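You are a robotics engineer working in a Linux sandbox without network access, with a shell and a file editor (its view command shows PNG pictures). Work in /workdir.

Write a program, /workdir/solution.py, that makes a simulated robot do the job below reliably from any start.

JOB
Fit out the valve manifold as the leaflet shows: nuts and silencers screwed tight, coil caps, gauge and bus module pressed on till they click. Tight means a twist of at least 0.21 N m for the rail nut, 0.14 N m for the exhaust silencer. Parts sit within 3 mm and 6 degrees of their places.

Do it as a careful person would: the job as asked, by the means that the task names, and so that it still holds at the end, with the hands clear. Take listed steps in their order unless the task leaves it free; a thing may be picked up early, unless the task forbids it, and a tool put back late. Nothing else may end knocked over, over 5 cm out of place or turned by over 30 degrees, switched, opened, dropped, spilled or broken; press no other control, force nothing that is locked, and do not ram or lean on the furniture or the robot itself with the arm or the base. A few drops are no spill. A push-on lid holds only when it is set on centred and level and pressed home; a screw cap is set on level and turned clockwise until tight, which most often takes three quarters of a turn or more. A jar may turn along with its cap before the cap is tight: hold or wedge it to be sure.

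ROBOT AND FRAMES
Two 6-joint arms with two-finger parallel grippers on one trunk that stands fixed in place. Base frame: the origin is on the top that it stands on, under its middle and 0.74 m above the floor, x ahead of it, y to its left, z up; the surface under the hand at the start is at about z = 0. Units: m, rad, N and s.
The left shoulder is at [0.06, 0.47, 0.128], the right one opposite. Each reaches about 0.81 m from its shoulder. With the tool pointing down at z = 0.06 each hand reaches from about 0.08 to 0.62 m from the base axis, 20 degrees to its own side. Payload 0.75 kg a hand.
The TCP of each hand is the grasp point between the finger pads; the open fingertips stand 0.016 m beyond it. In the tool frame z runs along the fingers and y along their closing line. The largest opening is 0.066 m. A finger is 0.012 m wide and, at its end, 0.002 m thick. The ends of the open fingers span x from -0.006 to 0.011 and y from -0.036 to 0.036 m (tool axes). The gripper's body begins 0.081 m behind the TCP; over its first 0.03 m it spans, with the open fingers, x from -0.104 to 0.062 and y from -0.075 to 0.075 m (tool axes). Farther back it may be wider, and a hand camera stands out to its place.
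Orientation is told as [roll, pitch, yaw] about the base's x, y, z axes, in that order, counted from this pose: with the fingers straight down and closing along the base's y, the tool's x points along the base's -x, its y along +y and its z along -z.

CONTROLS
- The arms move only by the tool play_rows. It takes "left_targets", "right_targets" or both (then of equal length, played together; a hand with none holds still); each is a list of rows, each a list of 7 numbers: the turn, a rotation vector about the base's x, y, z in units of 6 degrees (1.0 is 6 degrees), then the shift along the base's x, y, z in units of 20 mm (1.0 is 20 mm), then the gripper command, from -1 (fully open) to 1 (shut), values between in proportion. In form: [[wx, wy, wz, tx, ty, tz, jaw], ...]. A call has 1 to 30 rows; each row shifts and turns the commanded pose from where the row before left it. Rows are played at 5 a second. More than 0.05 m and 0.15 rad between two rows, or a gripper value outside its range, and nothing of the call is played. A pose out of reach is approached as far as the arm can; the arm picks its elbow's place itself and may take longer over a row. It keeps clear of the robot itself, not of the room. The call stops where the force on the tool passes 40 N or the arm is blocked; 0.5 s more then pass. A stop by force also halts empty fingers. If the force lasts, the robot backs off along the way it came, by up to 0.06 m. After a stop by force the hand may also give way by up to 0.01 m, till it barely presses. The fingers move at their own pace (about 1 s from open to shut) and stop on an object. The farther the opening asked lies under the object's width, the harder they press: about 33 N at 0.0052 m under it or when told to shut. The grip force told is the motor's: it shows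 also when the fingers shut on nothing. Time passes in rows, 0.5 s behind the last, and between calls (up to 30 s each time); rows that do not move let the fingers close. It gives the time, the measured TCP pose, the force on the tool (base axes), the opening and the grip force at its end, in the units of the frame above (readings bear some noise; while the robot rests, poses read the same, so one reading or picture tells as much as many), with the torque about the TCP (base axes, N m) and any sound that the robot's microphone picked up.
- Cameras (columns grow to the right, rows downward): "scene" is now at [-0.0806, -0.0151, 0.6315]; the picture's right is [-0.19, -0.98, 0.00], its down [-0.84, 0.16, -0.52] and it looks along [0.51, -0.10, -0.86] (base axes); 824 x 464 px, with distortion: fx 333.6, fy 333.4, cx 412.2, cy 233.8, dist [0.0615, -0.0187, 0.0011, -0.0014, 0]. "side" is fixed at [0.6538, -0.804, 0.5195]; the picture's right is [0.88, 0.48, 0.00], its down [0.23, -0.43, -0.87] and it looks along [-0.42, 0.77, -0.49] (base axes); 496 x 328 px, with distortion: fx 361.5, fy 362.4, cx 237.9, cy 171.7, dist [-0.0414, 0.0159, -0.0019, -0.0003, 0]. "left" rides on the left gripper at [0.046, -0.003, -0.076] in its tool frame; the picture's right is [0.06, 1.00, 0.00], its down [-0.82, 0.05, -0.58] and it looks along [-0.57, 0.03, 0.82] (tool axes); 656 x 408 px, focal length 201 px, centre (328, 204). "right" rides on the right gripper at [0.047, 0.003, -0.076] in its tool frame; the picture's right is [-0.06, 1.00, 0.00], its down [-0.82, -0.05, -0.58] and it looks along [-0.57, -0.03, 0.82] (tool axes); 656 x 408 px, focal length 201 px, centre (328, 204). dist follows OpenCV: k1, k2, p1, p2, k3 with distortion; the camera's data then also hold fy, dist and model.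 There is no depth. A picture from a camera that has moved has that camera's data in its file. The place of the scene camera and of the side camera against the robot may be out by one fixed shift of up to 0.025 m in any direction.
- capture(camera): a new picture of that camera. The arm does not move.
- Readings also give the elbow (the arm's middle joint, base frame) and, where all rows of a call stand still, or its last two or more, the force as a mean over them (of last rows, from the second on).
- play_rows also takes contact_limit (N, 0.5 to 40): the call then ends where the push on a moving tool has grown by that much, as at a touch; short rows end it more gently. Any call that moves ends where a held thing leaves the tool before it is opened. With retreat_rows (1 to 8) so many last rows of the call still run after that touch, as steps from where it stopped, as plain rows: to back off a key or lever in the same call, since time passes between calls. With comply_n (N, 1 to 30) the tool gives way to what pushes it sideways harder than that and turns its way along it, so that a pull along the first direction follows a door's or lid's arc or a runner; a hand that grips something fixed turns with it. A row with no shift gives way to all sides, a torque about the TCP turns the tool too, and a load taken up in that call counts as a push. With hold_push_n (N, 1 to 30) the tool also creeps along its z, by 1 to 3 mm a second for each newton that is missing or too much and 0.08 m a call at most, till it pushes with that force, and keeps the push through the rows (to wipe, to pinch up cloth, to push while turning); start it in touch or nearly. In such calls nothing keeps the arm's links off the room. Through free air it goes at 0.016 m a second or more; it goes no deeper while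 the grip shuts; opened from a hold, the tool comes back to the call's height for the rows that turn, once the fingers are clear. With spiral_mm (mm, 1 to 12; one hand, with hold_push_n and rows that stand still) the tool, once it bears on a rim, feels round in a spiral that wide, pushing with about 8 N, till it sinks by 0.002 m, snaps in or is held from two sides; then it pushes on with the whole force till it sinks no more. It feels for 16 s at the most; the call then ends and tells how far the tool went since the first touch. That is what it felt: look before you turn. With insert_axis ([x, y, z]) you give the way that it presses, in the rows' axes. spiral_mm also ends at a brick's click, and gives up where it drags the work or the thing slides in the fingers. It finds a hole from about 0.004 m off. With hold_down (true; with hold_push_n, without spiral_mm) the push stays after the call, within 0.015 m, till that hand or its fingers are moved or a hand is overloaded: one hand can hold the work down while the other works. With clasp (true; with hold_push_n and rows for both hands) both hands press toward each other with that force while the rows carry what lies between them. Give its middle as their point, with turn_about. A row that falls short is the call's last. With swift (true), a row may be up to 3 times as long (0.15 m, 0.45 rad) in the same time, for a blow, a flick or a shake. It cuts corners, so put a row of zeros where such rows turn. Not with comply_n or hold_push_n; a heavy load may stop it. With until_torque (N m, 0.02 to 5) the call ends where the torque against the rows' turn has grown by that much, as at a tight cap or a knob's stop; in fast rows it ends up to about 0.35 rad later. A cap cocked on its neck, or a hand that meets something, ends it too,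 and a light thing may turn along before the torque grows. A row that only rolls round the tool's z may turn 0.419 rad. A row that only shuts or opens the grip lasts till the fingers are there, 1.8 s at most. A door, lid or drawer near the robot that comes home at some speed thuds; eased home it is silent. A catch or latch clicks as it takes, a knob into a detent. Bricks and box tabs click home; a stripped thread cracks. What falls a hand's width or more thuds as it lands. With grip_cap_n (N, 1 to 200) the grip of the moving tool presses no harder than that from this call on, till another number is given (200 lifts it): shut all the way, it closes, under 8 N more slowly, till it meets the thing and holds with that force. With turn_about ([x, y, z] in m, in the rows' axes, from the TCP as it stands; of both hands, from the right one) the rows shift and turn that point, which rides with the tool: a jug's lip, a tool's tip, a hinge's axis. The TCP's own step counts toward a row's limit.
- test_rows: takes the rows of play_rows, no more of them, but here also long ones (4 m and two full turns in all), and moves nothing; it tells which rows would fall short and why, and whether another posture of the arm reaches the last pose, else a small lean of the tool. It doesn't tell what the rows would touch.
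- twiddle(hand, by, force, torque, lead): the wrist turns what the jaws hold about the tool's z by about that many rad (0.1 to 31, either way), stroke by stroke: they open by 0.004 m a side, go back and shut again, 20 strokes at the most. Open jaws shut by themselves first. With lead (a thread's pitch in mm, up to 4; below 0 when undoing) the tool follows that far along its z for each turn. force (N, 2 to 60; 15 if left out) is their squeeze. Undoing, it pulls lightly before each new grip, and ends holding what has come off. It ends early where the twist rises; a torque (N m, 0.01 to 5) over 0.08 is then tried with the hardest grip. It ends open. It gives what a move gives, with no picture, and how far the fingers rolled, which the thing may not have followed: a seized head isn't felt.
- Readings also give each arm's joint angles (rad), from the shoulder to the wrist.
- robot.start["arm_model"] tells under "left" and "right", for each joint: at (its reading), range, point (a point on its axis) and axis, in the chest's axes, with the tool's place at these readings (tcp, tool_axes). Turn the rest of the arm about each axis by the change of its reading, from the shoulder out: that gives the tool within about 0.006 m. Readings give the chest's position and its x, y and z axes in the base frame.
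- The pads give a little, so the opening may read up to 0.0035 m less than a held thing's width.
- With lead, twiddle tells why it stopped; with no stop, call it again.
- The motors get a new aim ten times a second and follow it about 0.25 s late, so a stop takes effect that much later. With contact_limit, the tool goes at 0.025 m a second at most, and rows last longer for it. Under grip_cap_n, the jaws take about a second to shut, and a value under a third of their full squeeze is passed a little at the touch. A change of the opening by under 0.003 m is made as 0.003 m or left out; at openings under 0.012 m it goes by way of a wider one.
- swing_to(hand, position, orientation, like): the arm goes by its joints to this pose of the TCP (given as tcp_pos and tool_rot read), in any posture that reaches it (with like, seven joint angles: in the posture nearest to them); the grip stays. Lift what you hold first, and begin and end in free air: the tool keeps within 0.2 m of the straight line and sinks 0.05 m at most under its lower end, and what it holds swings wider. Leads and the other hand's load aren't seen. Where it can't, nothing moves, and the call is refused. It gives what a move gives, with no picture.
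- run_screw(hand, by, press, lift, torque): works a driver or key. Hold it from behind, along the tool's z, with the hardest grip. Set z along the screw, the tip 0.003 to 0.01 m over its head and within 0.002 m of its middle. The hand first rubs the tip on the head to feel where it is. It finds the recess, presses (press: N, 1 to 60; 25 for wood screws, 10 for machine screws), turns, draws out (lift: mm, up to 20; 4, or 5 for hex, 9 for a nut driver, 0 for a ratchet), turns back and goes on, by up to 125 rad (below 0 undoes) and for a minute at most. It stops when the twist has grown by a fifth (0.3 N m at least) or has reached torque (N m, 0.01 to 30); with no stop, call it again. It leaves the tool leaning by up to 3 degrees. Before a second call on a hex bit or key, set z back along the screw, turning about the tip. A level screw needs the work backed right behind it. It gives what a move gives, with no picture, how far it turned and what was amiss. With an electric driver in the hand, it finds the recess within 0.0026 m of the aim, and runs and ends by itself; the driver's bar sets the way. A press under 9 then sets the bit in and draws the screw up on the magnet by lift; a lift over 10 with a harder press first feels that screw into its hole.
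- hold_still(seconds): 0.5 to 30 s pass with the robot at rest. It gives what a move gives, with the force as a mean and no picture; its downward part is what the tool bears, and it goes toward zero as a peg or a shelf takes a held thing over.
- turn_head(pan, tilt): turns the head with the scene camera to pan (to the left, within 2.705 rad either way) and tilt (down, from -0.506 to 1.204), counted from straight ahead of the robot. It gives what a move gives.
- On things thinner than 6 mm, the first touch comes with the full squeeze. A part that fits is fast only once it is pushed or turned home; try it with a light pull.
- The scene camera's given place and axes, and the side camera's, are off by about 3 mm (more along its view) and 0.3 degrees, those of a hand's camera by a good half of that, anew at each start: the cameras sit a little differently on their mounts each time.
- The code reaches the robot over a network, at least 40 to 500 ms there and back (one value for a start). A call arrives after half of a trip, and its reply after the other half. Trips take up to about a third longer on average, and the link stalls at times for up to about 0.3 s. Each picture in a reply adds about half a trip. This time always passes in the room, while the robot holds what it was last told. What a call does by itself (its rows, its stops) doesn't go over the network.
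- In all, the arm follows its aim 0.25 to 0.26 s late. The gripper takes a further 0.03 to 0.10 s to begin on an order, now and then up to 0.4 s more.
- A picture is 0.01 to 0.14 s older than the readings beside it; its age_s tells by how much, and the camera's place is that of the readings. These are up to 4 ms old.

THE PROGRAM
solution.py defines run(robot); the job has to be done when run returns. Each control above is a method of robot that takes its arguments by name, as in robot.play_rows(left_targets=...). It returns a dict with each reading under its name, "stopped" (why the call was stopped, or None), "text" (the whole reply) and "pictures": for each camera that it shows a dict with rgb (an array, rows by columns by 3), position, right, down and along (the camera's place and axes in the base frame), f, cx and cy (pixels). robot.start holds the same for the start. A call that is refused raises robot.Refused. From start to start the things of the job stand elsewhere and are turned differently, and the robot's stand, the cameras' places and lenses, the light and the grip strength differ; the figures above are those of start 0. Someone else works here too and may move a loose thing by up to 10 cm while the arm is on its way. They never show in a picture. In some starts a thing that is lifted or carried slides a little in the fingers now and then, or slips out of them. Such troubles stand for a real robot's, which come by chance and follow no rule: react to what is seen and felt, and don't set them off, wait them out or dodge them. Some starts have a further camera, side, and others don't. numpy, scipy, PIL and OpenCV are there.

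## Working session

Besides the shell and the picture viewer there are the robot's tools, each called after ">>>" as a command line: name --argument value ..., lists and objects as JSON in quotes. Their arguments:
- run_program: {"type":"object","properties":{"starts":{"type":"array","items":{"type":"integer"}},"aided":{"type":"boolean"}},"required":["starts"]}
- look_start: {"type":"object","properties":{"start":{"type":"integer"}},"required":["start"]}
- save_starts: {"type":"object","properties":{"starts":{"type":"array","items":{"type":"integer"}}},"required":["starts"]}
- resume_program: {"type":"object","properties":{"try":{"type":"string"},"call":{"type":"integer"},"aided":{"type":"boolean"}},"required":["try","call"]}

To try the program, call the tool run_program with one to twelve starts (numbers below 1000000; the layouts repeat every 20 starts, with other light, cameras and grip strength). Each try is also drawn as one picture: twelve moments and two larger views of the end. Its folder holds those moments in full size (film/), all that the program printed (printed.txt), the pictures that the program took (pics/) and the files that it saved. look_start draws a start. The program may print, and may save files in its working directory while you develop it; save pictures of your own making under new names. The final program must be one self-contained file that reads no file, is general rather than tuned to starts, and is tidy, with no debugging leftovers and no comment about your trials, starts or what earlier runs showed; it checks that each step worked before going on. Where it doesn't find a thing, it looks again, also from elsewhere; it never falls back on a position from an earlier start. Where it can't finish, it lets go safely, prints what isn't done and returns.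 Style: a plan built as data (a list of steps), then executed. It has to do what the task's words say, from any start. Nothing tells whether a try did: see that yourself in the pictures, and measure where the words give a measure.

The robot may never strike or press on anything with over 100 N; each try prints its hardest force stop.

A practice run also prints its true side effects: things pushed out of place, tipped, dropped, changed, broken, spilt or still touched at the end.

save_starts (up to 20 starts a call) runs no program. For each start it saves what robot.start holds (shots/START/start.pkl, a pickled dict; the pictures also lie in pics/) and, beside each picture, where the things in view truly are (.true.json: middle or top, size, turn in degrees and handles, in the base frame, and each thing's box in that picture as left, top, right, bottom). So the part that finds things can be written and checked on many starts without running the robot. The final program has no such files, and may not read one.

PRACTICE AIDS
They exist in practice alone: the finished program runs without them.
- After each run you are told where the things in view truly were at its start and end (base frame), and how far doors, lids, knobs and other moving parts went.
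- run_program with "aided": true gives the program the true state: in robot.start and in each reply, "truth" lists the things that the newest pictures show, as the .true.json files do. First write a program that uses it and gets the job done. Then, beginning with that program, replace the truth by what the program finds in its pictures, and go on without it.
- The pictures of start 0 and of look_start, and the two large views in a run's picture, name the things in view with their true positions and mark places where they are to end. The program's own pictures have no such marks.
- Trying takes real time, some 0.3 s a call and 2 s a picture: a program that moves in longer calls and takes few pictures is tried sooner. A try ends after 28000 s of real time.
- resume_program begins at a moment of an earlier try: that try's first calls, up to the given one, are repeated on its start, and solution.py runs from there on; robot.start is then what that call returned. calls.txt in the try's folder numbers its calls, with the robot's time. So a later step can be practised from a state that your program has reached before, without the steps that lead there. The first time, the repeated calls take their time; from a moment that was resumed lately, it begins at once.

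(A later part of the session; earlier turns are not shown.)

>>> run_program --starts '[312,313,314,315,316,317,318,319,320,321,322,327]'

```text
start 312: the program ran to its end; ended at 1621 s after 1114 calls; force stops 0; side effects: none; picture: runs/042_start312/film.png
truly, at the start (base frame, m): blue valve middle [0.354, 0.221, 0.019], turned 18.0 degrees; green valve middle [0.419, 0.256, 0.019], turned 101.0 degrees; blue valve middle [0.267, 0.314, 0.019], turned 175.0 degrees; blanking plate middle [0.177, 0.102, 0.017], turned 163.0 degrees; green valve middle [0.496, 0.387, 0.019], turned -82.0 degrees; blue valve middle [0.392, 0.327, 0.019], turned -95.0 degrees; clamp rail middle [0.466, 0.029, 0.006], turned -72.0 degrees; coil cap middle [0.408, -0.224, 0.013], turned 155.0 degrees; coil cap middle [0.089, -0.178, 0.013], turned 2.0 degrees; coil cap middle [0.234, -0.283, 0.013], turned -62.0 degrees; coil cap middle [0.484, -0.156, 0.013], turned -39.0 degrees; coil cap middle [0.108, -0.133, 0.013], turned 53.0 degrees; rail nut middle [0.04, 0.212, 0.008], turned 86.0 degrees; rail nut middle [0.554, 0.252, 0.008], turned -135.0 degrees; exhaust silencer middle [0.205, -0.144, 0.024], turned 118.0 degrees; exhaust silencer middle [0.02, -0.271, 0.024], turned -129.0 degrees
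truly, at the end (base frame, m): blue valve middle [0.265, 0.017, 0.047], turned -90.0 degrees; green valve middle [0.265, -0.051, 0.047], turned -90.0 degrees; blue valve middle [0.265, -0.085, 0.047], turned -90.0 degrees; blanking plate middle [0.265, -0.017, 0.045], turned -90.0 degrees; green valve middle [0.265, 0.051, 0.047], turned -90.0 degrees; blue valve middle [0.265, 0.085, 0.047], turned -90.0 degrees; clamp rail middle [0.252, 0.0, 0.068], turned -90.0 degrees; coil cap middle [0.28, 0.051, 0.071], turned -90.0 degrees; coil cap middle [0.28, 0.017, 0.071], turned 0.0 degrees; coil cap middle [0.28, -0.051, 0.071], turned 180.0 degrees; coil cap middle [0.28, -0.085, 0.071], turned -90.0 degrees; coil cap middle [0.28, 0.085, 0.071], turned 0.0 degrees; rail nut middle [0.252, 0.122, 0.082], turned 84.0 degrees; rail nut middle [0.252, -0.122, 0.082], turned 112.0 degrees; exhaust silencer middle [0.327, -0.045, 0.043], turned 162.0 degrees; exhaust silencer middle [0.327, -0.11, 0.043], turned 146.0 degrees
The manifold is fitted out.

start 313: the program ran to its end; ended at 1312 s after 1327 calls; force stops 0; side effects: none; picture: runs/042_start313/film.png
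truly, at the start (base frame, m): blue valve middle [0.096, 0.037, 0.019], turned 124.0 degrees; green valve middle [0.166, 0.213, 0.019], turned 122.0 degrees; blue valve middle [0.301, 0.278, 0.019], turned 138.0 degrees; blanking plate middle [0.247, 0.434, 0.017], turned -108.0 degrees; green valve middle [0.34, 0.37, 0.019], turned 1.0 degrees; blue valve middle [0.164, 0.292, 0.019], turned -55.0 degrees; clamp rail middle [0.439, -0.065, 0.006], turned -81.0 degrees; coil cap middle [0.456, -0.35, 0.013], turned -103.0 degrees; coil cap middle [0.239, -0.261, 0.013], turned -171.0 degrees; coil cap middle [0.167, -0.375, 0.013], turned 55.0 degrees; coil cap middle [0.158, -0.163, 0.013], turned 79.0 degrees; coil cap middle [0.419, -0.246, 0.013], turned -76.0 degrees; rail nut middle [0.34, 0.19, 0.008], turned 48.0 degrees; rail nut middle [0.208, 0.353, 0.008], turned -99.0 degrees; exhaust silencer middle [0.1, -0.186, 0.024], turned -20.0 degrees; exhaust silencer middle [0.197, 0.007, 0.024], turned -81.0 degrees
truly, at the end (base frame, m): blue valve middle [0.265, -0.085, 0.047], turned -90.0 degrees; green valve middle [0.265, -0.051, 0.047], turned -90.0 degrees; blue valve middle [0.265, 0.085, 0.047], turned -90.0 degrees; blanking plate middle [0.265, -0.017, 0.045], turned -90.0 degrees; green valve middle [0.265, 0.051, 0.047], turned -90.0 degrees; blue valve middle [0.265, 0.017, 0.047], turned -90.0 degrees; clamp rail middle [0.252, 0.0, 0.068], turned -90.0 degrees; coil cap middle [0.28, 0.085, 0.071], turned 90.0 degrees; coil cap middle [0.28, 0.051, 0.071], turned -180.0 degrees; coil cap middle [0.28, -0.085, 0.071], turned 0.0 degrees; coil cap middle [0.28, 0.017, 0.071], turned 90.0 degrees; coil cap middle [0.28, -0.051, 0.071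], turned 180.0 degrees; rail nut middle [0.252, 0.122, 0.082], turned 20.0 degrees; rail nut middle [0.252, -0.122, 0.082], turned -26.0 degrees; exhaust silencer middle [0.327, -0.045, 0.043], turned 15.0 degrees; exhaust silencer middle [0.327, -0.11, 0.043], turned -28.0 degrees
The manifold is fitted out.

start 314: the program ran to its end; ended at 1752 s after 1379 calls; force stops 0; side effects: none; picture: runs/042_start314/film.png
truly, at the start (base frame, m): blue valve middle [0.174, 0.137, 0.019], turned -147.0 degrees; green valve middle [0.461, 0.264, 0.019], turned 164.0 degrees; blue valve middle [0.252, 0.418, 0.019], turned 154.0 degrees; blanking plate middle [0.402, 0.384, 0.017], turned -14.0 degrees; green valve middle [0.574, 0.326, 0.019], turned 83.0 degrees; blue valve middle [0.309, 0.226, 0.019], turned 103.0 degrees; clamp rail middle [0.452, 0.036, 0.006], turned -103.0 degrees; coil cap middle [0.504, -0.142, 0.013], turned -135.0 degrees; coil cap middle [0.482, -0.318, 0.013], turned -171.0 degrees; coil cap middle [0.454, -0.173, 0.013], turned -82.0 degrees; coil cap middle [0.475, -0.392, 0.013], turned -16.0 degrees; coil cap middle [0.361, -0.356, 0.013], turned 31.0 degrees; rail nut middle [0.464, 0.365, 0.008], turned 26.0 degrees; rail nut middle [0.235, 0.244, 0.008], turned 45.0 degrees; exhaust silencer middle [0.263, -0.21, 0.024], turned 33.0 degrees; exhaust silencer middle [0.117, -0.156, 0.024], turned 169.0 degrees
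truly, at the end (base frame, m): blue valve middle [0.315, 0.085, 0.047], turned -90.0 degrees; green valve middle [0.315, 0.051, 0.047], turned -91.0 degrees; blue valve middle [0.315, -0.085, 0.047], turned -90.0 degrees; blanking plate middle [0.315, -0.017, 0.045], turned -90.0 degrees; green valve middle [0.315, -0.051, 0.047], turned -90.0 degrees; blue valve middle [0.315, 0.017, 0.047], turned -90.0 degrees; clamp rail middle [0.302, 0.0, 0.068], turned -90.0 degrees; coil cap middle [0.33, 0.085, 0.071], turned -90.0 degrees; coil cap middle [0.33, 0.051, 0.071], turned -90.0 degrees; coil cap middle [0.33, 0.017, 0.071], turned 179.0 degrees; coil cap middle [0.33, -0.051, 0.071], turned 0.0 degrees; coil cap middle [0.33, -0.085, 0.071], turned 90.0 degrees; rail nut middle [0.302, -0.122, 0.082], turned -57.0 degrees; rail nut middle [0.302, 0.122, 0.082], turned 28.0 degrees; exhaust silencer middle [0.377, -0.045, 0.043], turned 82.0 degrees; exhaust silencer middle [0.377, -0.11, 0.043], turned 22.0 degrees
set on blue valve (station 3): the blue valve slipped out of the fingers
The manifold is fitted out.

start 315: the program ran to its end; ended at 1758 s after 1647 calls; force stops 0; side effects: none; picture: runs/042_start315/film.png
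truly, at the start (base frame, m): blue valve middle [0.629, 0.102, 0.019], turned -131.0 degrees; green valve middle [0.212, 0.373, 0.019], turned -41.0 degrees; blue valve middle [0.37, 0.15, 0.019], turned -86.0 degrees; blanking plate middle [0.458, 0.194, 0.017], turned 110.0 degrees; green valve middle [0.219, 0.287, 0.019], turned -64.0 degrees; blue valve middle [0.241, 0.206, 0.019], turned -36.0 degrees; clamp rail middle [0.447, -0.411, 0.006], turned 81.0 degrees; coil cap middle [0.297, -0.44, 0.013], turned 36.0 degrees; coil cap middle [0.248, -0.284, 0.013], turned -116.0 degrees; coil cap middle [0.209, -0.451, 0.013], turned 53.0 degrees; coil cap middle [0.238, -0.157, 0.013], turned 65.0 degrees; coil cap middle [0.254, -0.362, 0.013], turned -79.0 degrees; rail nut middle [0.245, 0.051, 0.008], turned -60.0 degrees; rail nut middle [0.428, 0.043, 0.008], turned -31.0 degrees; exhaust silencer middle [0.351, -0.47, 0.024], turned 95.0 degrees; exhaust silencer middle [0.191, -0.129, 0.024], turned 130.0 degrees
truly, at the end (base frame, m): blue valve middle [0.315, -0.185, 0.047], turned -90.0 degrees; green valve middle [0.315, -0.151, 0.047], turned -90.0 degrees; blue valve middle [0.315, -0.083, 0.047], turned -90.0 degrees; blanking plate middle [0.315, -0.117, 0.045], turned -90.0 degrees; green valve middle [0.315, -0.049, 0.047], turned -90.0 degrees; blue valve middle [0.315, -0.015, 0.047], turned -90.0 degrees; clamp rail middle [0.302, -0.1, 0.068], turned 90.0 degrees; coil cap middle [0.33, -0.049, 0.071], turned 90.0 degrees; coil cap middle [0.33, -0.015, 0.071], turned -90.0 degrees; coil cap middle [0.33, -0.185, 0.071], turned 90.0 degrees; coil cap middle [0.33, -0.151, 0.071], turned -90.0 degrees; coil cap middle [0.33, -0.083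, 0.071], turned -90.0 degrees; rail nut middle [0.302, 0.022, 0.082], turned -135.0 degrees; rail nut middle [0.302, -0.222, 0.082], turned -141.0 degrees; exhaust silencer middle [0.377, -0.145, 0.043], turned 131.0 degrees; exhaust silencer middle [0.377, -0.21, 0.043], turned 14.0 degrees
set on green valve (station 5): the green valve is not where it was
The manifold is fitted out.

start 316: the program ran to its end; ended at 1237 s after 1153 calls; force stops 0; side effects: none; picture: runs/042_start316/film.png
truly, at the start (base frame, m): blue valve middle [0.424, 0.279, 0.019], turned -53.0 degrees; green valve middle [0.242, 0.472, 0.019], turned 156.0 degrees; blue valve middle [0.283, 0.331, 0.019], turned -12.0 degrees; blanking plate middle [0.146, 0.219, 0.017], turned -10.0 degrees; green valve middle [0.345, 0.331, 0.019], turned 115.0 degrees; blue valve middle [0.428, 0.37, 0.019], turned 167.0 degrees; clamp rail middle [0.418, -0.005, 0.006], turned -93.0 degrees; coil cap middle [0.344, -0.231, 0.013], turned -130.0 degrees; coil cap middle [0.35, -0.058, 0.013], turned -116.0 degrees; coil cap middle [0.215, -0.315, 0.013], turned -174.0 degrees; coil cap middle [0.089, 0.138, 0.013], turned 92.0 degrees; coil cap middle [0.127, 0.001, 0.013], turned -139.0 degrees; rail nut middle [0.082, 0.259, 0.008], turned 59.0 degrees; rail nut middle [0.181, 0.354, 0.008], turned 37.0 degrees; exhaust silencer middle [0.235, -0.237, 0.024], turned 87.0 degrees; exhaust silencer middle [0.061, -0.32, 0.024], turned -47.0 degrees
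truly, at the end (base frame, m): blue valve middle [0.215, 0.135, 0.047], turned -90.0 degrees; green valve middle [0.215, -0.001, 0.047], turned -90.0 degrees; blue valve middle [0.215, 0.067, 0.047], turned -90.0 degrees; blanking plate middle [0.215, 0.033, 0.045], turned -90.0 degrees; green valve middle [0.215, 0.101, 0.047], turned -90.0 degrees; blue valve middle [0.215, -0.035, 0.047], turned -90.0 degrees; clamp rail middle [0.202, 0.05, 0.068], turned -90.0 degrees; coil cap middle [0.23, -0.035, 0.071], turned -180.0 degrees; coil cap middle [0.23, 0.067, 0.071], turned -90.0 degrees; coil cap middle [0.23, -0.001, 0.071], turned 180.0 degrees; coil cap middle [0.23, 0.135, 0.071], turned 90.0 degrees; coil cap middle [0.23, 0.101, 0.071], turned 180.0 degrees; rail nut middle [0.202, 0.172, 0.082], turned 1.0 degrees; rail nut middle [0.202, -0.072, 0.082], turned 168.0 degrees; exhaust silencer middle [0.277, 0.005, 0.043], turned 156.0 degrees; exhaust silencer middle [0.277, -0.06, 0.043], turned -81.0 degrees
set on blue valve (station 3): the blue valve slipped out of the fingers
The manifold is fitted out.

start 317: the program ran to its end; ended at 1368 s after 1432 calls; force stops 1, the hardest at 40 N; side effects: none; picture: runs/042_start317/film.png
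truly, at the start (base frame, m): blue valve middle [0.135, 0.213, 0.019], turned 175.0 degrees; green valve middle [0.205, 0.209, 0.019], turned -146.0 degrees; blue valve middle [0.252, 0.309, 0.019], turned -19.0 degrees; blanking plate middle [0.448, -0.068, 0.017], turned -10.0 degrees; green valve middle [0.414, 0.413, 0.019], turned 155.0 degrees; blue valve middle [0.196, 0.124, 0.019], turned 99.0 degrees; clamp rail middle [0.385, 0.155, 0.006], turned 90.0 degrees; coil cap middle [0.125, -0.212, 0.013], turned 120.0 degrees; coil cap middle [0.204, -0.173, 0.013], turned 60.0 degrees; coil cap middle [0.251, -0.451, 0.013], turned -176.0 degrees; coil cap middle [0.187, -0.405, 0.013], turned 178.0 degrees; coil cap middle [0.288, -0.355, 0.013], turned 17.0 degrees; rail nut middle [0.148, -0.018, 0.008], turned 154.0 degrees; rail nut middle [0.585, 0.242, 0.008], turned 176.0 degrees; exhaust silencer middle [0.308, -0.281, 0.024], turned -113.0 degrees; exhaust silencer middle [0.45, -0.164, 0.024], turned 41.0 degrees
truly, at the end (base frame, m): blue valve middle [0.265, 0.035, 0.047], turned -90.0 degrees; green valve middle [0.265, 0.001, 0.047], turned -90.0 degrees; blue valve middle [0.265, -0.033, 0.047], turned -90.0 degrees; blanking plate middle [0.265, -0.067, 0.045], turned -90.0 degrees; green valve middle [0.265, -0.101, 0.047], turned -90.0 degrees; blue valve middle [0.265, -0.135, 0.047], turned -90.0 degrees; clamp rail middle [0.252, -0.05, 0.068], turned 90.0 degrees; coil cap middle [0.28, 0.035, 0.071], turned 90.0 degrees; coil cap middle [0.28, -0.135, 0.071], turned -90.0 degrees; coil cap middle [0.28, -0.033, 0.071], turned 180.0 degrees; coil cap middle [0.28, -0.101, 0.071], turned 180.0 degrees; coil cap middle [0.28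, 0.001, 0.071], turned 90.0 degrees; rail nut middle [0.252, 0.072, 0.082], turned 178.0 degrees; rail nut middle [0.252, -0.172, 0.082], turned 114.0 degrees; exhaust silencer middle [0.327, -0.095, 0.043], turned -60.0 degrees; exhaust silencer middle [0.327, -0.16, 0.043], turned -81.0 degrees
set on blue valve (station 3): the blue valve is not where it was
set on blue valve (station 6): the blue valve slipped out of the fingers
The manifold is fitted out.

start 318: the program ran to its end; ended at 1691 s after 1384 calls; force stops 0; side effects: none; picture: runs/042_start318/film.png
truly, at the start (base frame, m): blue valve middle [0.497, 0.32, 0.019], turned 38.0 degrees; green valve middle [0.514, 0.232, 0.019], turned 11.0 degrees; blue valve middle [0.395, 0.239, 0.019], turned -61.0 degrees; blanking plate middle [0.667, 0.321, 0.017], turned -88.0 degrees; green valve middle [0.184, -0.006, 0.019], turned -166.0 degrees; blue valve middle [0.346, 0.4, 0.019], turned -107.0 degrees; clamp rail middle [0.487, -0.041, 0.006], turned -92.0 degrees; coil cap middle [0.155, -0.194, 0.013], turned 40.0 degrees; coil cap middle [0.443, -0.283, 0.013], turned 167.0 degrees; coil cap middle [0.426, -0.179, 0.013], turned 109.0 degrees; coil cap middle [0.231, -0.021, 0.013], turned -113.0 degrees; coil cap middle [0.363, -0.197, 0.013], turned 69.0 degrees; rail nut middle [0.337, 0.299, 0.008], turned -54.0 degrees; rail nut middle [0.185, 0.371, 0.008], turned 168.0 degrees; exhaust silencer middle [0.23, -0.091, 0.024], turned -13.0 degrees; exhaust silencer middle [0.196, -0.45, 0.024], turned 99.0 degrees
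truly, at the end (base frame, m): blue valve middle [0.315, 0.017, 0.047], turned -90.0 degrees; green valve middle [0.315, -0.051, 0.047], turned -90.0 degrees; blue valve middle [0.315, 0.085, 0.047], turned -90.0 degrees; blanking plate middle [0.315, -0.017, 0.045], turned -90.0 degrees; green valve middle [0.315, 0.051, 0.047], turned -91.0 degrees; blue valve middle [0.315, -0.085, 0.047], turned -90.0 degrees; clamp rail middle [0.302, 0.0, 0.068], turned -90.0 degrees; coil cap middle [0.33, -0.085, 0.071], turned 89.0 degrees; coil cap middle [0.33, 0.051, 0.071], turned -90.0 degrees; coil cap middle [0.33, 0.017, 0.071], turned 0.0 degrees; coil cap middle [0.33, 0.085, 0.071], turned -90.0 degrees; coil cap middle [0.33, -0.051, 0.071], turned 90.0 degrees; rail nut middle [0.302, 0.122, 0.082], turned -62.0 degrees; rail nut middle [0.302, -0.122, 0.082], turned -20.0 degrees; exhaust silencer middle [0.377, -0.045, 0.043], turned 30.0 degrees; exhaust silencer middle [0.377, -0.11, 0.043], turned 94.0 degrees
set on blue valve (station 1): the blue valve is not where it was
press on bus module (the connector): the bus module slipped out of the fingers
The manifold is fitted out.

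start 319: the program ran to its end; ended at 1612 s after 1140 calls; force stops 0; side effects: none; picture: runs/042_start319/film.png
truly, at the start (base frame, m): blue valve middle [0.418, 0.295, 0.019], turned -14.0 degrees; green valve middle [0.358, 0.232, 0.019], turned -3.0 degrees; blue valve middle [0.057, 0.31, 0.019], turned 88.0 degrees; blanking plate middle [0.283, 0.218, 0.017], turned -139.0 degrees; green valve middle [0.533, 0.316, 0.019], turned 177.0 degrees; blue valve middle [0.328, 0.324, 0.019], turned 68.0 degrees; clamp rail middle [0.125, -0.007, 0.006], turned -88.0 degrees; coil cap middle [0.35, -0.117, 0.013], turned -174.0 degrees; coil cap middle [0.07, -0.308, 0.013], turned 34.0 degrees; coil cap middle [0.215, -0.196, 0.013], turned 25.0 degrees; coil cap middle [0.033, -0.103, 0.013], turned 82.0 degrees; coil cap middle [0.189, -0.303, 0.013], turned -53.0 degrees; rail nut middle [0.39, 0.023, 0.008], turned 67.0 degrees; rail nut middle [0.418, 0.427, 0.008], turned 149.0 degrees; exhaust silencer middle [0.395, -0.042, 0.024], turned 66.0 degrees; exhaust silencer middle [0.131, -0.323, 0.024], turned 114.0 degrees
truly, at the end (base frame, m): blue valve middle [0.215, 0.017, 0.047], turned -90.0 degrees; green valve middle [0.215, 0.051, 0.047], turned -90.0 degrees; blue valve middle [0.215, -0.085, 0.047], turned -90.0 degrees; blanking plate middle [0.215, -0.017, 0.045], turned -90.0 degrees; green valve middle [0.215, -0.051, 0.047], turned -90.0 degrees; blue valve middle [0.215, 0.085, 0.047], turned -90.0 degrees; clamp rail middle [0.202, 0.0, 0.068], turned -90.0 degrees; coil cap middle [0.23, 0.051, 0.071], turned 89.0 degrees; coil cap middle [0.23, -0.051, 0.071], turned -90.0 degrees; coil cap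 middle [0.23, 0.085, 0.071], turned 90.0 degrees; coil cap middle [0.23, -0.085, 0.071], turned 180.0 degrees; coil cap middle [0.23, 0.017, 0.071], turned 0.0 degrees; rail nut middle [0.202, -0.122, 0.082], turned 164.0 degrees; rail nut middle [0.202, 0.122, 0.082], turned 60.0 degrees; exhaust silencer middle [0.277, -0.045, 0.043], turned 29.0 degrees; exhaust silencer middle [0.277, -0.11, 0.043], turned 96.0 degrees
set on green valve (station 2): the green valve is not where it was
The manifold is fitted out.

start 320: the program ran to its end; ended at 1367 s after 1427 calls; force stops 0; side effects: none; picture: runs/042_start320/film.png
truly, at the start (base frame, m): blue valve middle [0.396, 0.154, 0.019], turned -156.0 degrees; green valve middle [0.152, 0.025, 0.019], turned 63.0 degrees; blue valve middle [0.129, 0.17, 0.019], turned -66.0 degrees; blanking plate middle [0.159, 0.34, 0.017], turned -28.0 degrees; green valve middle [0.217, 0.048, 0.019], turned -21.0 degrees; blue valve middle [0.304, 0.197, 0.019], turned -111.0 degrees; clamp rail middle [0.43, -0.164, 0.006], turned -87.0 degrees; coil cap middle [0.246, -0.396, 0.013], turned -30.0 degrees; coil cap middle [0.113, -0.357, 0.013], turned -103.0 degrees; coil cap middle [0.226, -0.224, 0.013], turned 50.0 degrees; coil cap middle [0.233, -0.034, 0.013], turned -165.0 degrees; coil cap middle [0.206, -0.398, 0.013], turned -24.0 degrees; rail nut middle [0.374, 0.228, 0.008], turned 166.0 degrees; rail nut middle [0.472, 0.067, 0.008], turned -10.0 degrees; exhaust silencer middle [0.342, -0.323, 0.024], turned -80.0 degrees; exhaust silencer middle [0.292, -0.507, 0.024], turned -31.0 degrees
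truly, at the end (base frame, m): blue valve middle [0.315, -0.185, 0.047], turned -90.0 degrees; green valve middle [0.315, -0.151, 0.047], turned -90.0 degrees; blue valve middle [0.315, -0.015, 0.047], turned -90.0 degrees; blanking plate middle [0.315, -0.117, 0.045], turned -90.0 degrees; green valve middle [0.315, -0.049, 0.047], turned -90.0 degrees; blue valve middle [0.315, -0.083, 0.047], turned -90.0 degrees; clamp rail middle [0.302, -0.099, 0.068], turned 90.0 degrees; coil cap middle [0.33, -0.083, 0.071], turned 0.0 degrees; coil cap middle [0.33, -0.185, 0.071], turned -90.0 degrees; coil cap middle [0.33, -0.015, 0.071], turned -90.0 degrees; coil cap middle [0.33, -0.049, 0.071], turned -91.0 degrees; coil cap middle [0.33, -0.151, 0.071], turned -90.0 degrees; rail nut middle [0.302, 0.022, 0.082], turned 94.0 degrees; rail nut middle [0.302, -0.222, 0.082], turned -56.0 degrees; exhaust silencer middle [0.377, -0.145, 0.043], turned -29.0 degrees; exhaust silencer middle [0.377, -0.21, 0.043], turned 131.0 degrees
press on coil cap (coil 3): the coil cap is not where it was
The manifold is fitted out.

start 321: the program ran to its end; ended at 1400 s after 1318 calls; force stops 0; side effects: none; picture: runs/042_start321/film.png
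truly, at the start (base frame, m): blue valve middle [0.167, 0.024, 0.019], turned 86.0 degrees; green valve middle [0.293, 0.204, 0.019], turned -66.0 degrees; blue valve middle [0.17, 0.113, 0.019], turned 71.0 degrees; blanking plate middle [0.38, 0.374, 0.017], turned -33.0 degrees; green valve middle [0.438, 0.242, 0.019], turned -129.0 degrees; blue valve middle [0.257, 0.385, 0.019], turned -11.0 degrees; clamp rail middle [0.439, 0.011, 0.006], turned -90.0 degrees; coil cap middle [0.222, -0.277, 0.013], turned -168.0 degrees; coil cap middle [0.511, -0.106, 0.013], turned 16.0 degrees; coil cap middle [0.392, -0.178, 0.013], turned -168.0 degrees; coil cap middle [0.343, -0.364, 0.013], turned 95.0 degrees; coil cap middle [0.244, -0.217, 0.013], turned -163.0 degrees; rail nut middle [0.496, 0.014, 0.008], turned 37.0 degrees; rail nut middle [0.643, 0.254, 0.008], turned -145.0 degrees; exhaust silencer middle [0.205, -0.099, 0.024], turned -158.0 degrees; exhaust silencer middle [0.223, -0.348, 0.024], turned -26.0 degrees
truly, at the end (base frame, m): blue valve middle [0.315, 0.017, 0.047], turned -90.0 degrees; green valve middle [0.315, -0.051, 0.047], turned -89.0 degrees; blue valve middle [0.315, 0.085, 0.047], turned -90.0 degrees; blanking plate middle [0.315, -0.017, 0.045], turned -90.0 degrees; green valve middle [0.315, 0.051, 0.047], turned -90.0 degrees; blue valve middle [0.315, -0.085, 0.047], turned -90.0 degrees; clamp rail middle [0.302, 0.0, 0.068], turned -90.0 degrees; coil cap middle [0.33, -0.051, 0.071], turned 180.0 degrees; coil cap middle [0.33, -0.085, 0.071], turned 0.0 degrees; coil cap middle [0.33, 0.017, 0.071], turned 89.0 degrees; coil cap middle [0.33, 0.051, 0.071], turned 180.0 degrees; coil cap middle [0.33, 0.085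, 0.071], turned -90.0 degrees; rail nut middle [0.302, -0.122, 0.082], turned -59.0 degrees; rail nut middle [0.302, 0.122, 0.082], turned 138.0 degrees; exhaust silencer middle [0.377, -0.045, 0.043], turned -94.0 degrees; exhaust silencer middle [0.377, -0.11, 0.043], turned 178.0 degrees
The manifold is fitted out.

start 322: the program ran to its end; ended at 1211 s after 1435 calls; force stops 0; side effects: none; picture: runs/042_start322/film.png
truly, at the start (base frame, m): blue valve middle [0.233, 0.151, 0.019], turned -148.0 degrees; green valve middle [0.246, 0.373, 0.019], turned 130.0 degrees; blue valve middle [-0.007, 0.132, 0.019], turned -87.0 degrees; blanking plate middle [0.108, 0.174, 0.017], turned -77.0 degrees; green valve middle [0.356, 0.269, 0.019], turned -20.0 degrees; blue valve middle [0.338, 0.166, 0.019], turned -127.0 degrees; clamp rail middle [0.426, -0.08, 0.006], turned 92.0 degrees; coil cap middle [0.272, -0.236, 0.013], turned -85.0 degrees; coil cap middle [0.171, -0.096, 0.013], turned 106.0 degrees; coil cap middle [0.518, -0.361, 0.013], turned -101.0 degrees; coil cap middle [0.468, -0.114, 0.013], turned -151.0 degrees; coil cap middle [0.399, -0.245, 0.013], turned 60.0 degrees; rail nut middle [0.129, 0.025, 0.008], turned -61.0 degrees; rail nut middle [0.384, 0.092, 0.008], turned 141.0 degrees; exhaust silencer middle [0.118, -0.347, 0.024], turned 17.0 degrees; exhaust silencer middle [0.479, -0.206, 0.024], turned 72.0 degrees
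truly, at the end (base frame, m): blue valve middle [0.265, -0.135, 0.047], turned -90.0 degrees; green valve middle [0.265, -0.101, 0.047], turned -90.0 degrees; blue valve middle [0.265, -0.033, 0.047], turned -90.0 degrees; blanking plate middle [0.265, -0.067, 0.045], turned -90.0 degrees; green valve middle [0.265, 0.001, 0.047], turned -90.0 degrees; blue valve middle [0.265, 0.035, 0.047], turned -90.0 degrees; clamp rail middle [0.252, -0.049, 0.068], turned 90.0 degrees; coil cap middle [0.28, -0.033, 0.071], turned -90.0 degrees; coil cap middle [0.28, 0.035, 0.071], turned 0.0 degrees; coil cap middle [0.28, 0.001, 0.071], turned 0.0 degrees; coil cap middle [0.28, -0.135, 0.071], turned 180.0 degrees; coil cap middle [0.28, -0.101, 0.071], turned 0.0 degrees; rail nut middle [0.252, -0.172, 0.082], turned -73.0 degrees; rail nut middle [0.252, 0.072, 0.082], turned 65.0 degrees; exhaust silencer middle [0.327, -0.16, 0.043], turned -1.0 degrees; exhaust silencer middle [0.327, -0.095, 0.043], turned 103.0 degrees
The manifold is fitted out.

start 327: the program ran to its end; ended at 2056 s after 1587 calls; force stops 0; side effects: none; picture: runs/042_start327/film.png
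truly, at the start (base frame, m): blue valve middle [0.591, 0.283, 0.019], turned 12.0 degrees; green valve middle [0.252, 0.364, 0.019], turned 145.0 degrees; blue valve middle [0.251, 0.426, 0.019], turned -82.0 degrees; blanking plate middle [0.264, 0.261, 0.017], turned 140.0 degrees; green valve middle [0.446, 0.311, 0.019], turned 139.0 degrees; blue valve middle [0.091, 0.288, 0.019], turned -153.0 degrees; clamp rail middle [0.468, 0.047, 0.006], turned -96.0 degrees; coil cap middle [0.185, -0.209, 0.013], turned 57.0 degrees; coil cap middle [0.358, -0.246, 0.013], turned 138.0 degrees; coil cap middle [0.238, -0.155, 0.013], turned 39.0 degrees; coil cap middle [0.254, -0.258, 0.013], turned -60.0 degrees; coil cap middle [0.348, -0.333, 0.013], turned -13.0 degrees; rail nut middle [0.26, 0.201, 0.008], turned -69.0 degrees; rail nut middle [0.328, 0.428, 0.008], turned 61.0 degrees; exhaust silencer middle [0.447, -0.313, 0.024], turned -77.0 degrees; exhaust silencer middle [0.238, -0.417, 0.024], turned -146.0 degrees
truly, at the end (base frame, m): blue valve middle [0.315, 0.017, 0.047], turned -90.0 degrees; green valve middle [0.315, -0.051, 0.047], turned -90.0 degrees; blue valve middle [0.315, 0.085, 0.047], turned -90.0 degrees; blanking plate middle [0.315, -0.017, 0.045], turned -90.0 degrees; green valve middle [0.315, 0.051, 0.047], turned -91.0 degrees; blue valve middle [0.315, -0.085, 0.047], turned -90.0 degrees; clamp rail middle [0.302, 0.0, 0.068], turned -90.0 degrees; coil cap middle [0.33, -0.051, 0.071], turned 0.0 degrees; coil cap middle [0.33, -0.085, 0.071], turned 180.0 degrees; coil cap middle [0.33, 0.085, 0.071], turned -180.0 degrees; coil cap middle [0.33, 0.017, 0.071], turned 179.0 degrees; coil cap middle [0.33, 0.051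, 0.071], turned 90.0 degrees; rail nut middle [0.302, 0.122, 0.082], turned -78.0 degrees; rail nut middle [0.302, -0.122, 0.082], turned -13.0 degrees; exhaust silencer middle [0.377, -0.045, 0.043], turned -9.0 degrees; exhaust silencer middle [0.377, -0.11, 0.043], turned -132.0 degrees
press on gauge (the gauge port): the gauge is not where it was
press on gauge (the gauge port): the gauge does not go into the rack
The manifold is fitted out.
```

```bash
cd /workdir && cat dev/ends.py && OMP_NUM_THREADS=1 python dev/ends.py 042 && cmp solution.py bak/final042.py && cmp solution.py runs/042_start327/solution.py && echo same
```

```text
# ends.py RUN : last hand picture of each try, side by side
import sys,glob,os,cv2,numpy as np
tiles=[]
for d in sorted(glob.glob(f'/workdir/runs/{sys.argv[1]}_start*')):
    fs=sorted((int(os.path.basename(f).split('_')[0]),f) for f in glob.glob(d+'/pics/*.png') if 'scene' not in f and 'side' not in f)
    im=cv2.imread(fs[-1][1])[:300,80:576].copy()
    im=(255*(im/255.)**0.7).astype(np.uint8)
    cv2.putText(im,d.split('start')[1],(5,290),0,0.7,(0,255,255),2)
    tiles.append(im)
while len(tiles)%3: tiles.append(tiles[0]*0)
cv2.imwrite('/workdir/v/a.png',np.vstack([np.hstack(tiles[i:i+3]) for i in range(0,len(tiles),3)]))
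tiles=[]
for d in sorted(glob.glob(f'/workdir/runs/{sys.argv[1]}_start*')):
    im=cv2.imread(sorted(glob.glob(d+'/film/*.png'))[-1])
    h,w=im.shape[:2]
    hsv=cv2.cvtColor(im,cv2.COLOR_BGR2HSV)
    m=(hsv[...,1]>120)&(hsv[...,0]>50)&(hsv[...,0]<75)&(hsv[...,2]>50)
    m[:,:w//4]=0; m[:,3*w//4:]=0
    ys,xs=np.nonzero(m); cx,cy=int(np.median(xs)),int(np.median(ys))
    t=cv2.resize(im[cy-55:cy+25,cx-85:cx+85],None,fx=3,fy=3,interpolation=cv2.INTER_CUBIC)
    cv2.putText(t,d.split('start')[1],(5,230),0,0.7,(0,0,255),2)
    tiles.append(t)
while len(tiles)%3: tiles.append(tiles[0]*0)
cv2.imwrite('/workdir/v/b.png',np.vstack([np.hstack(tiles[i:i+3]) for i in range(0,len(tiles),3)]))
same
```

View /workdir/v/b.png

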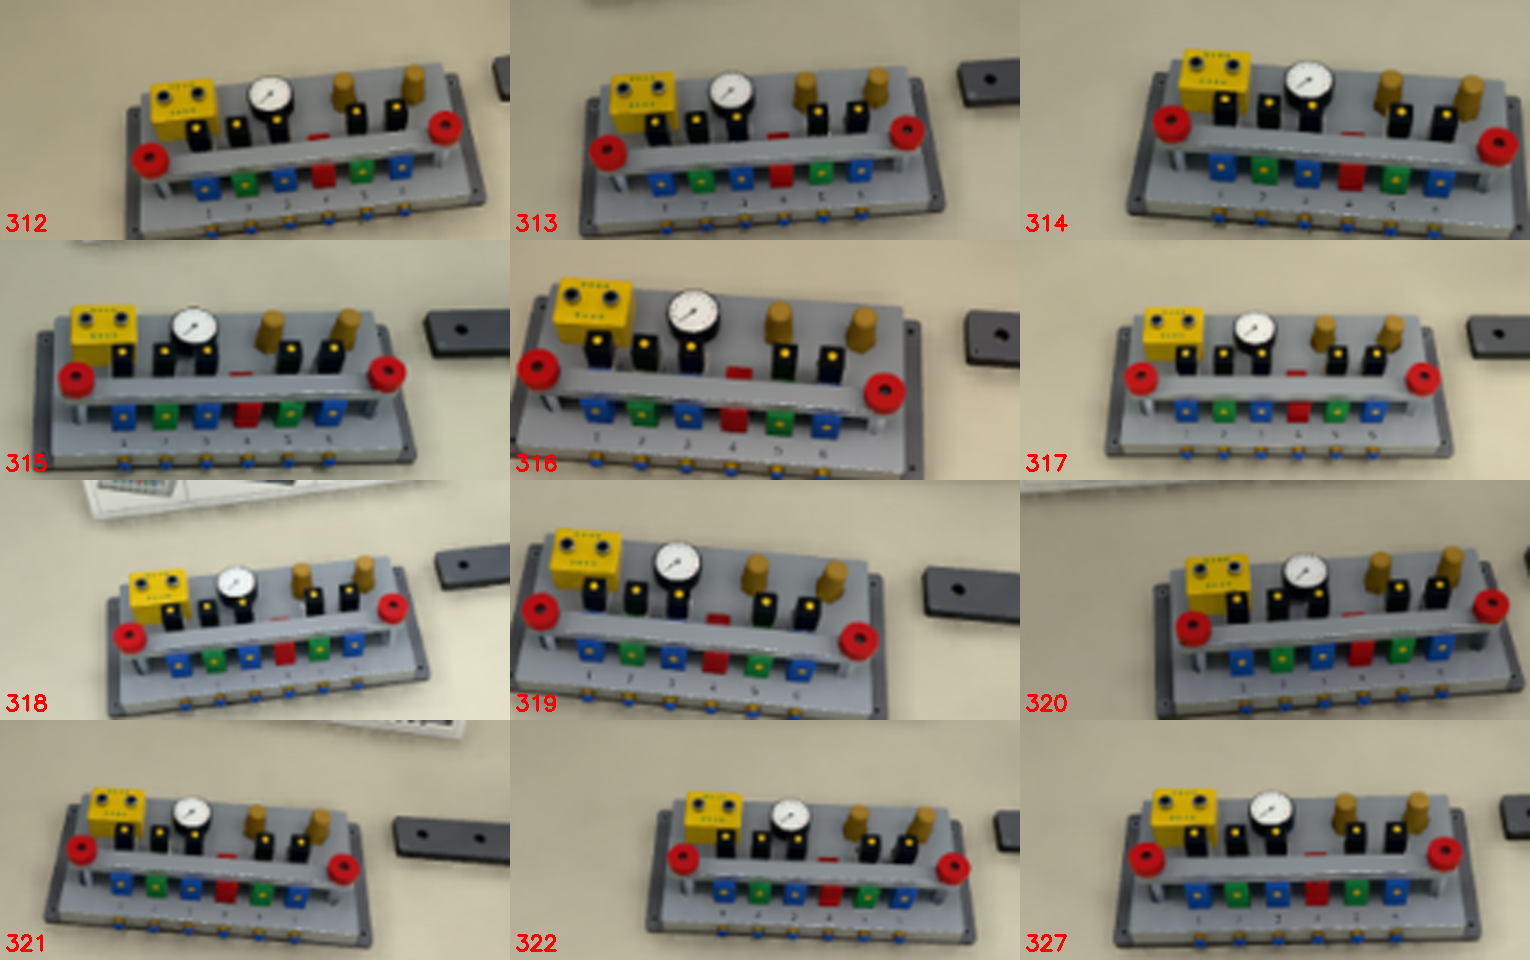

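View /workdir/runs/042_start327/film.png

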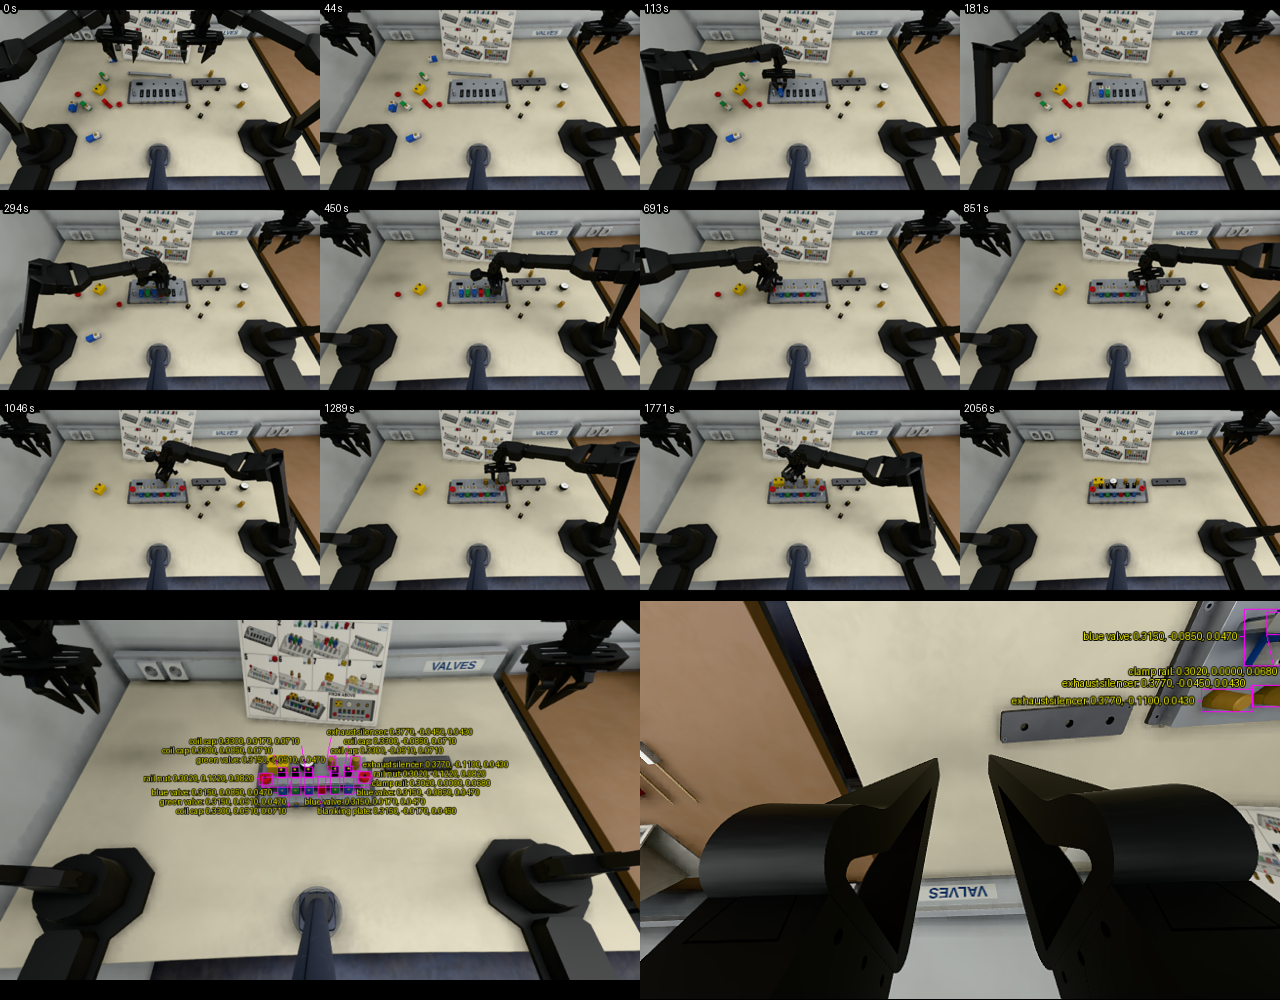

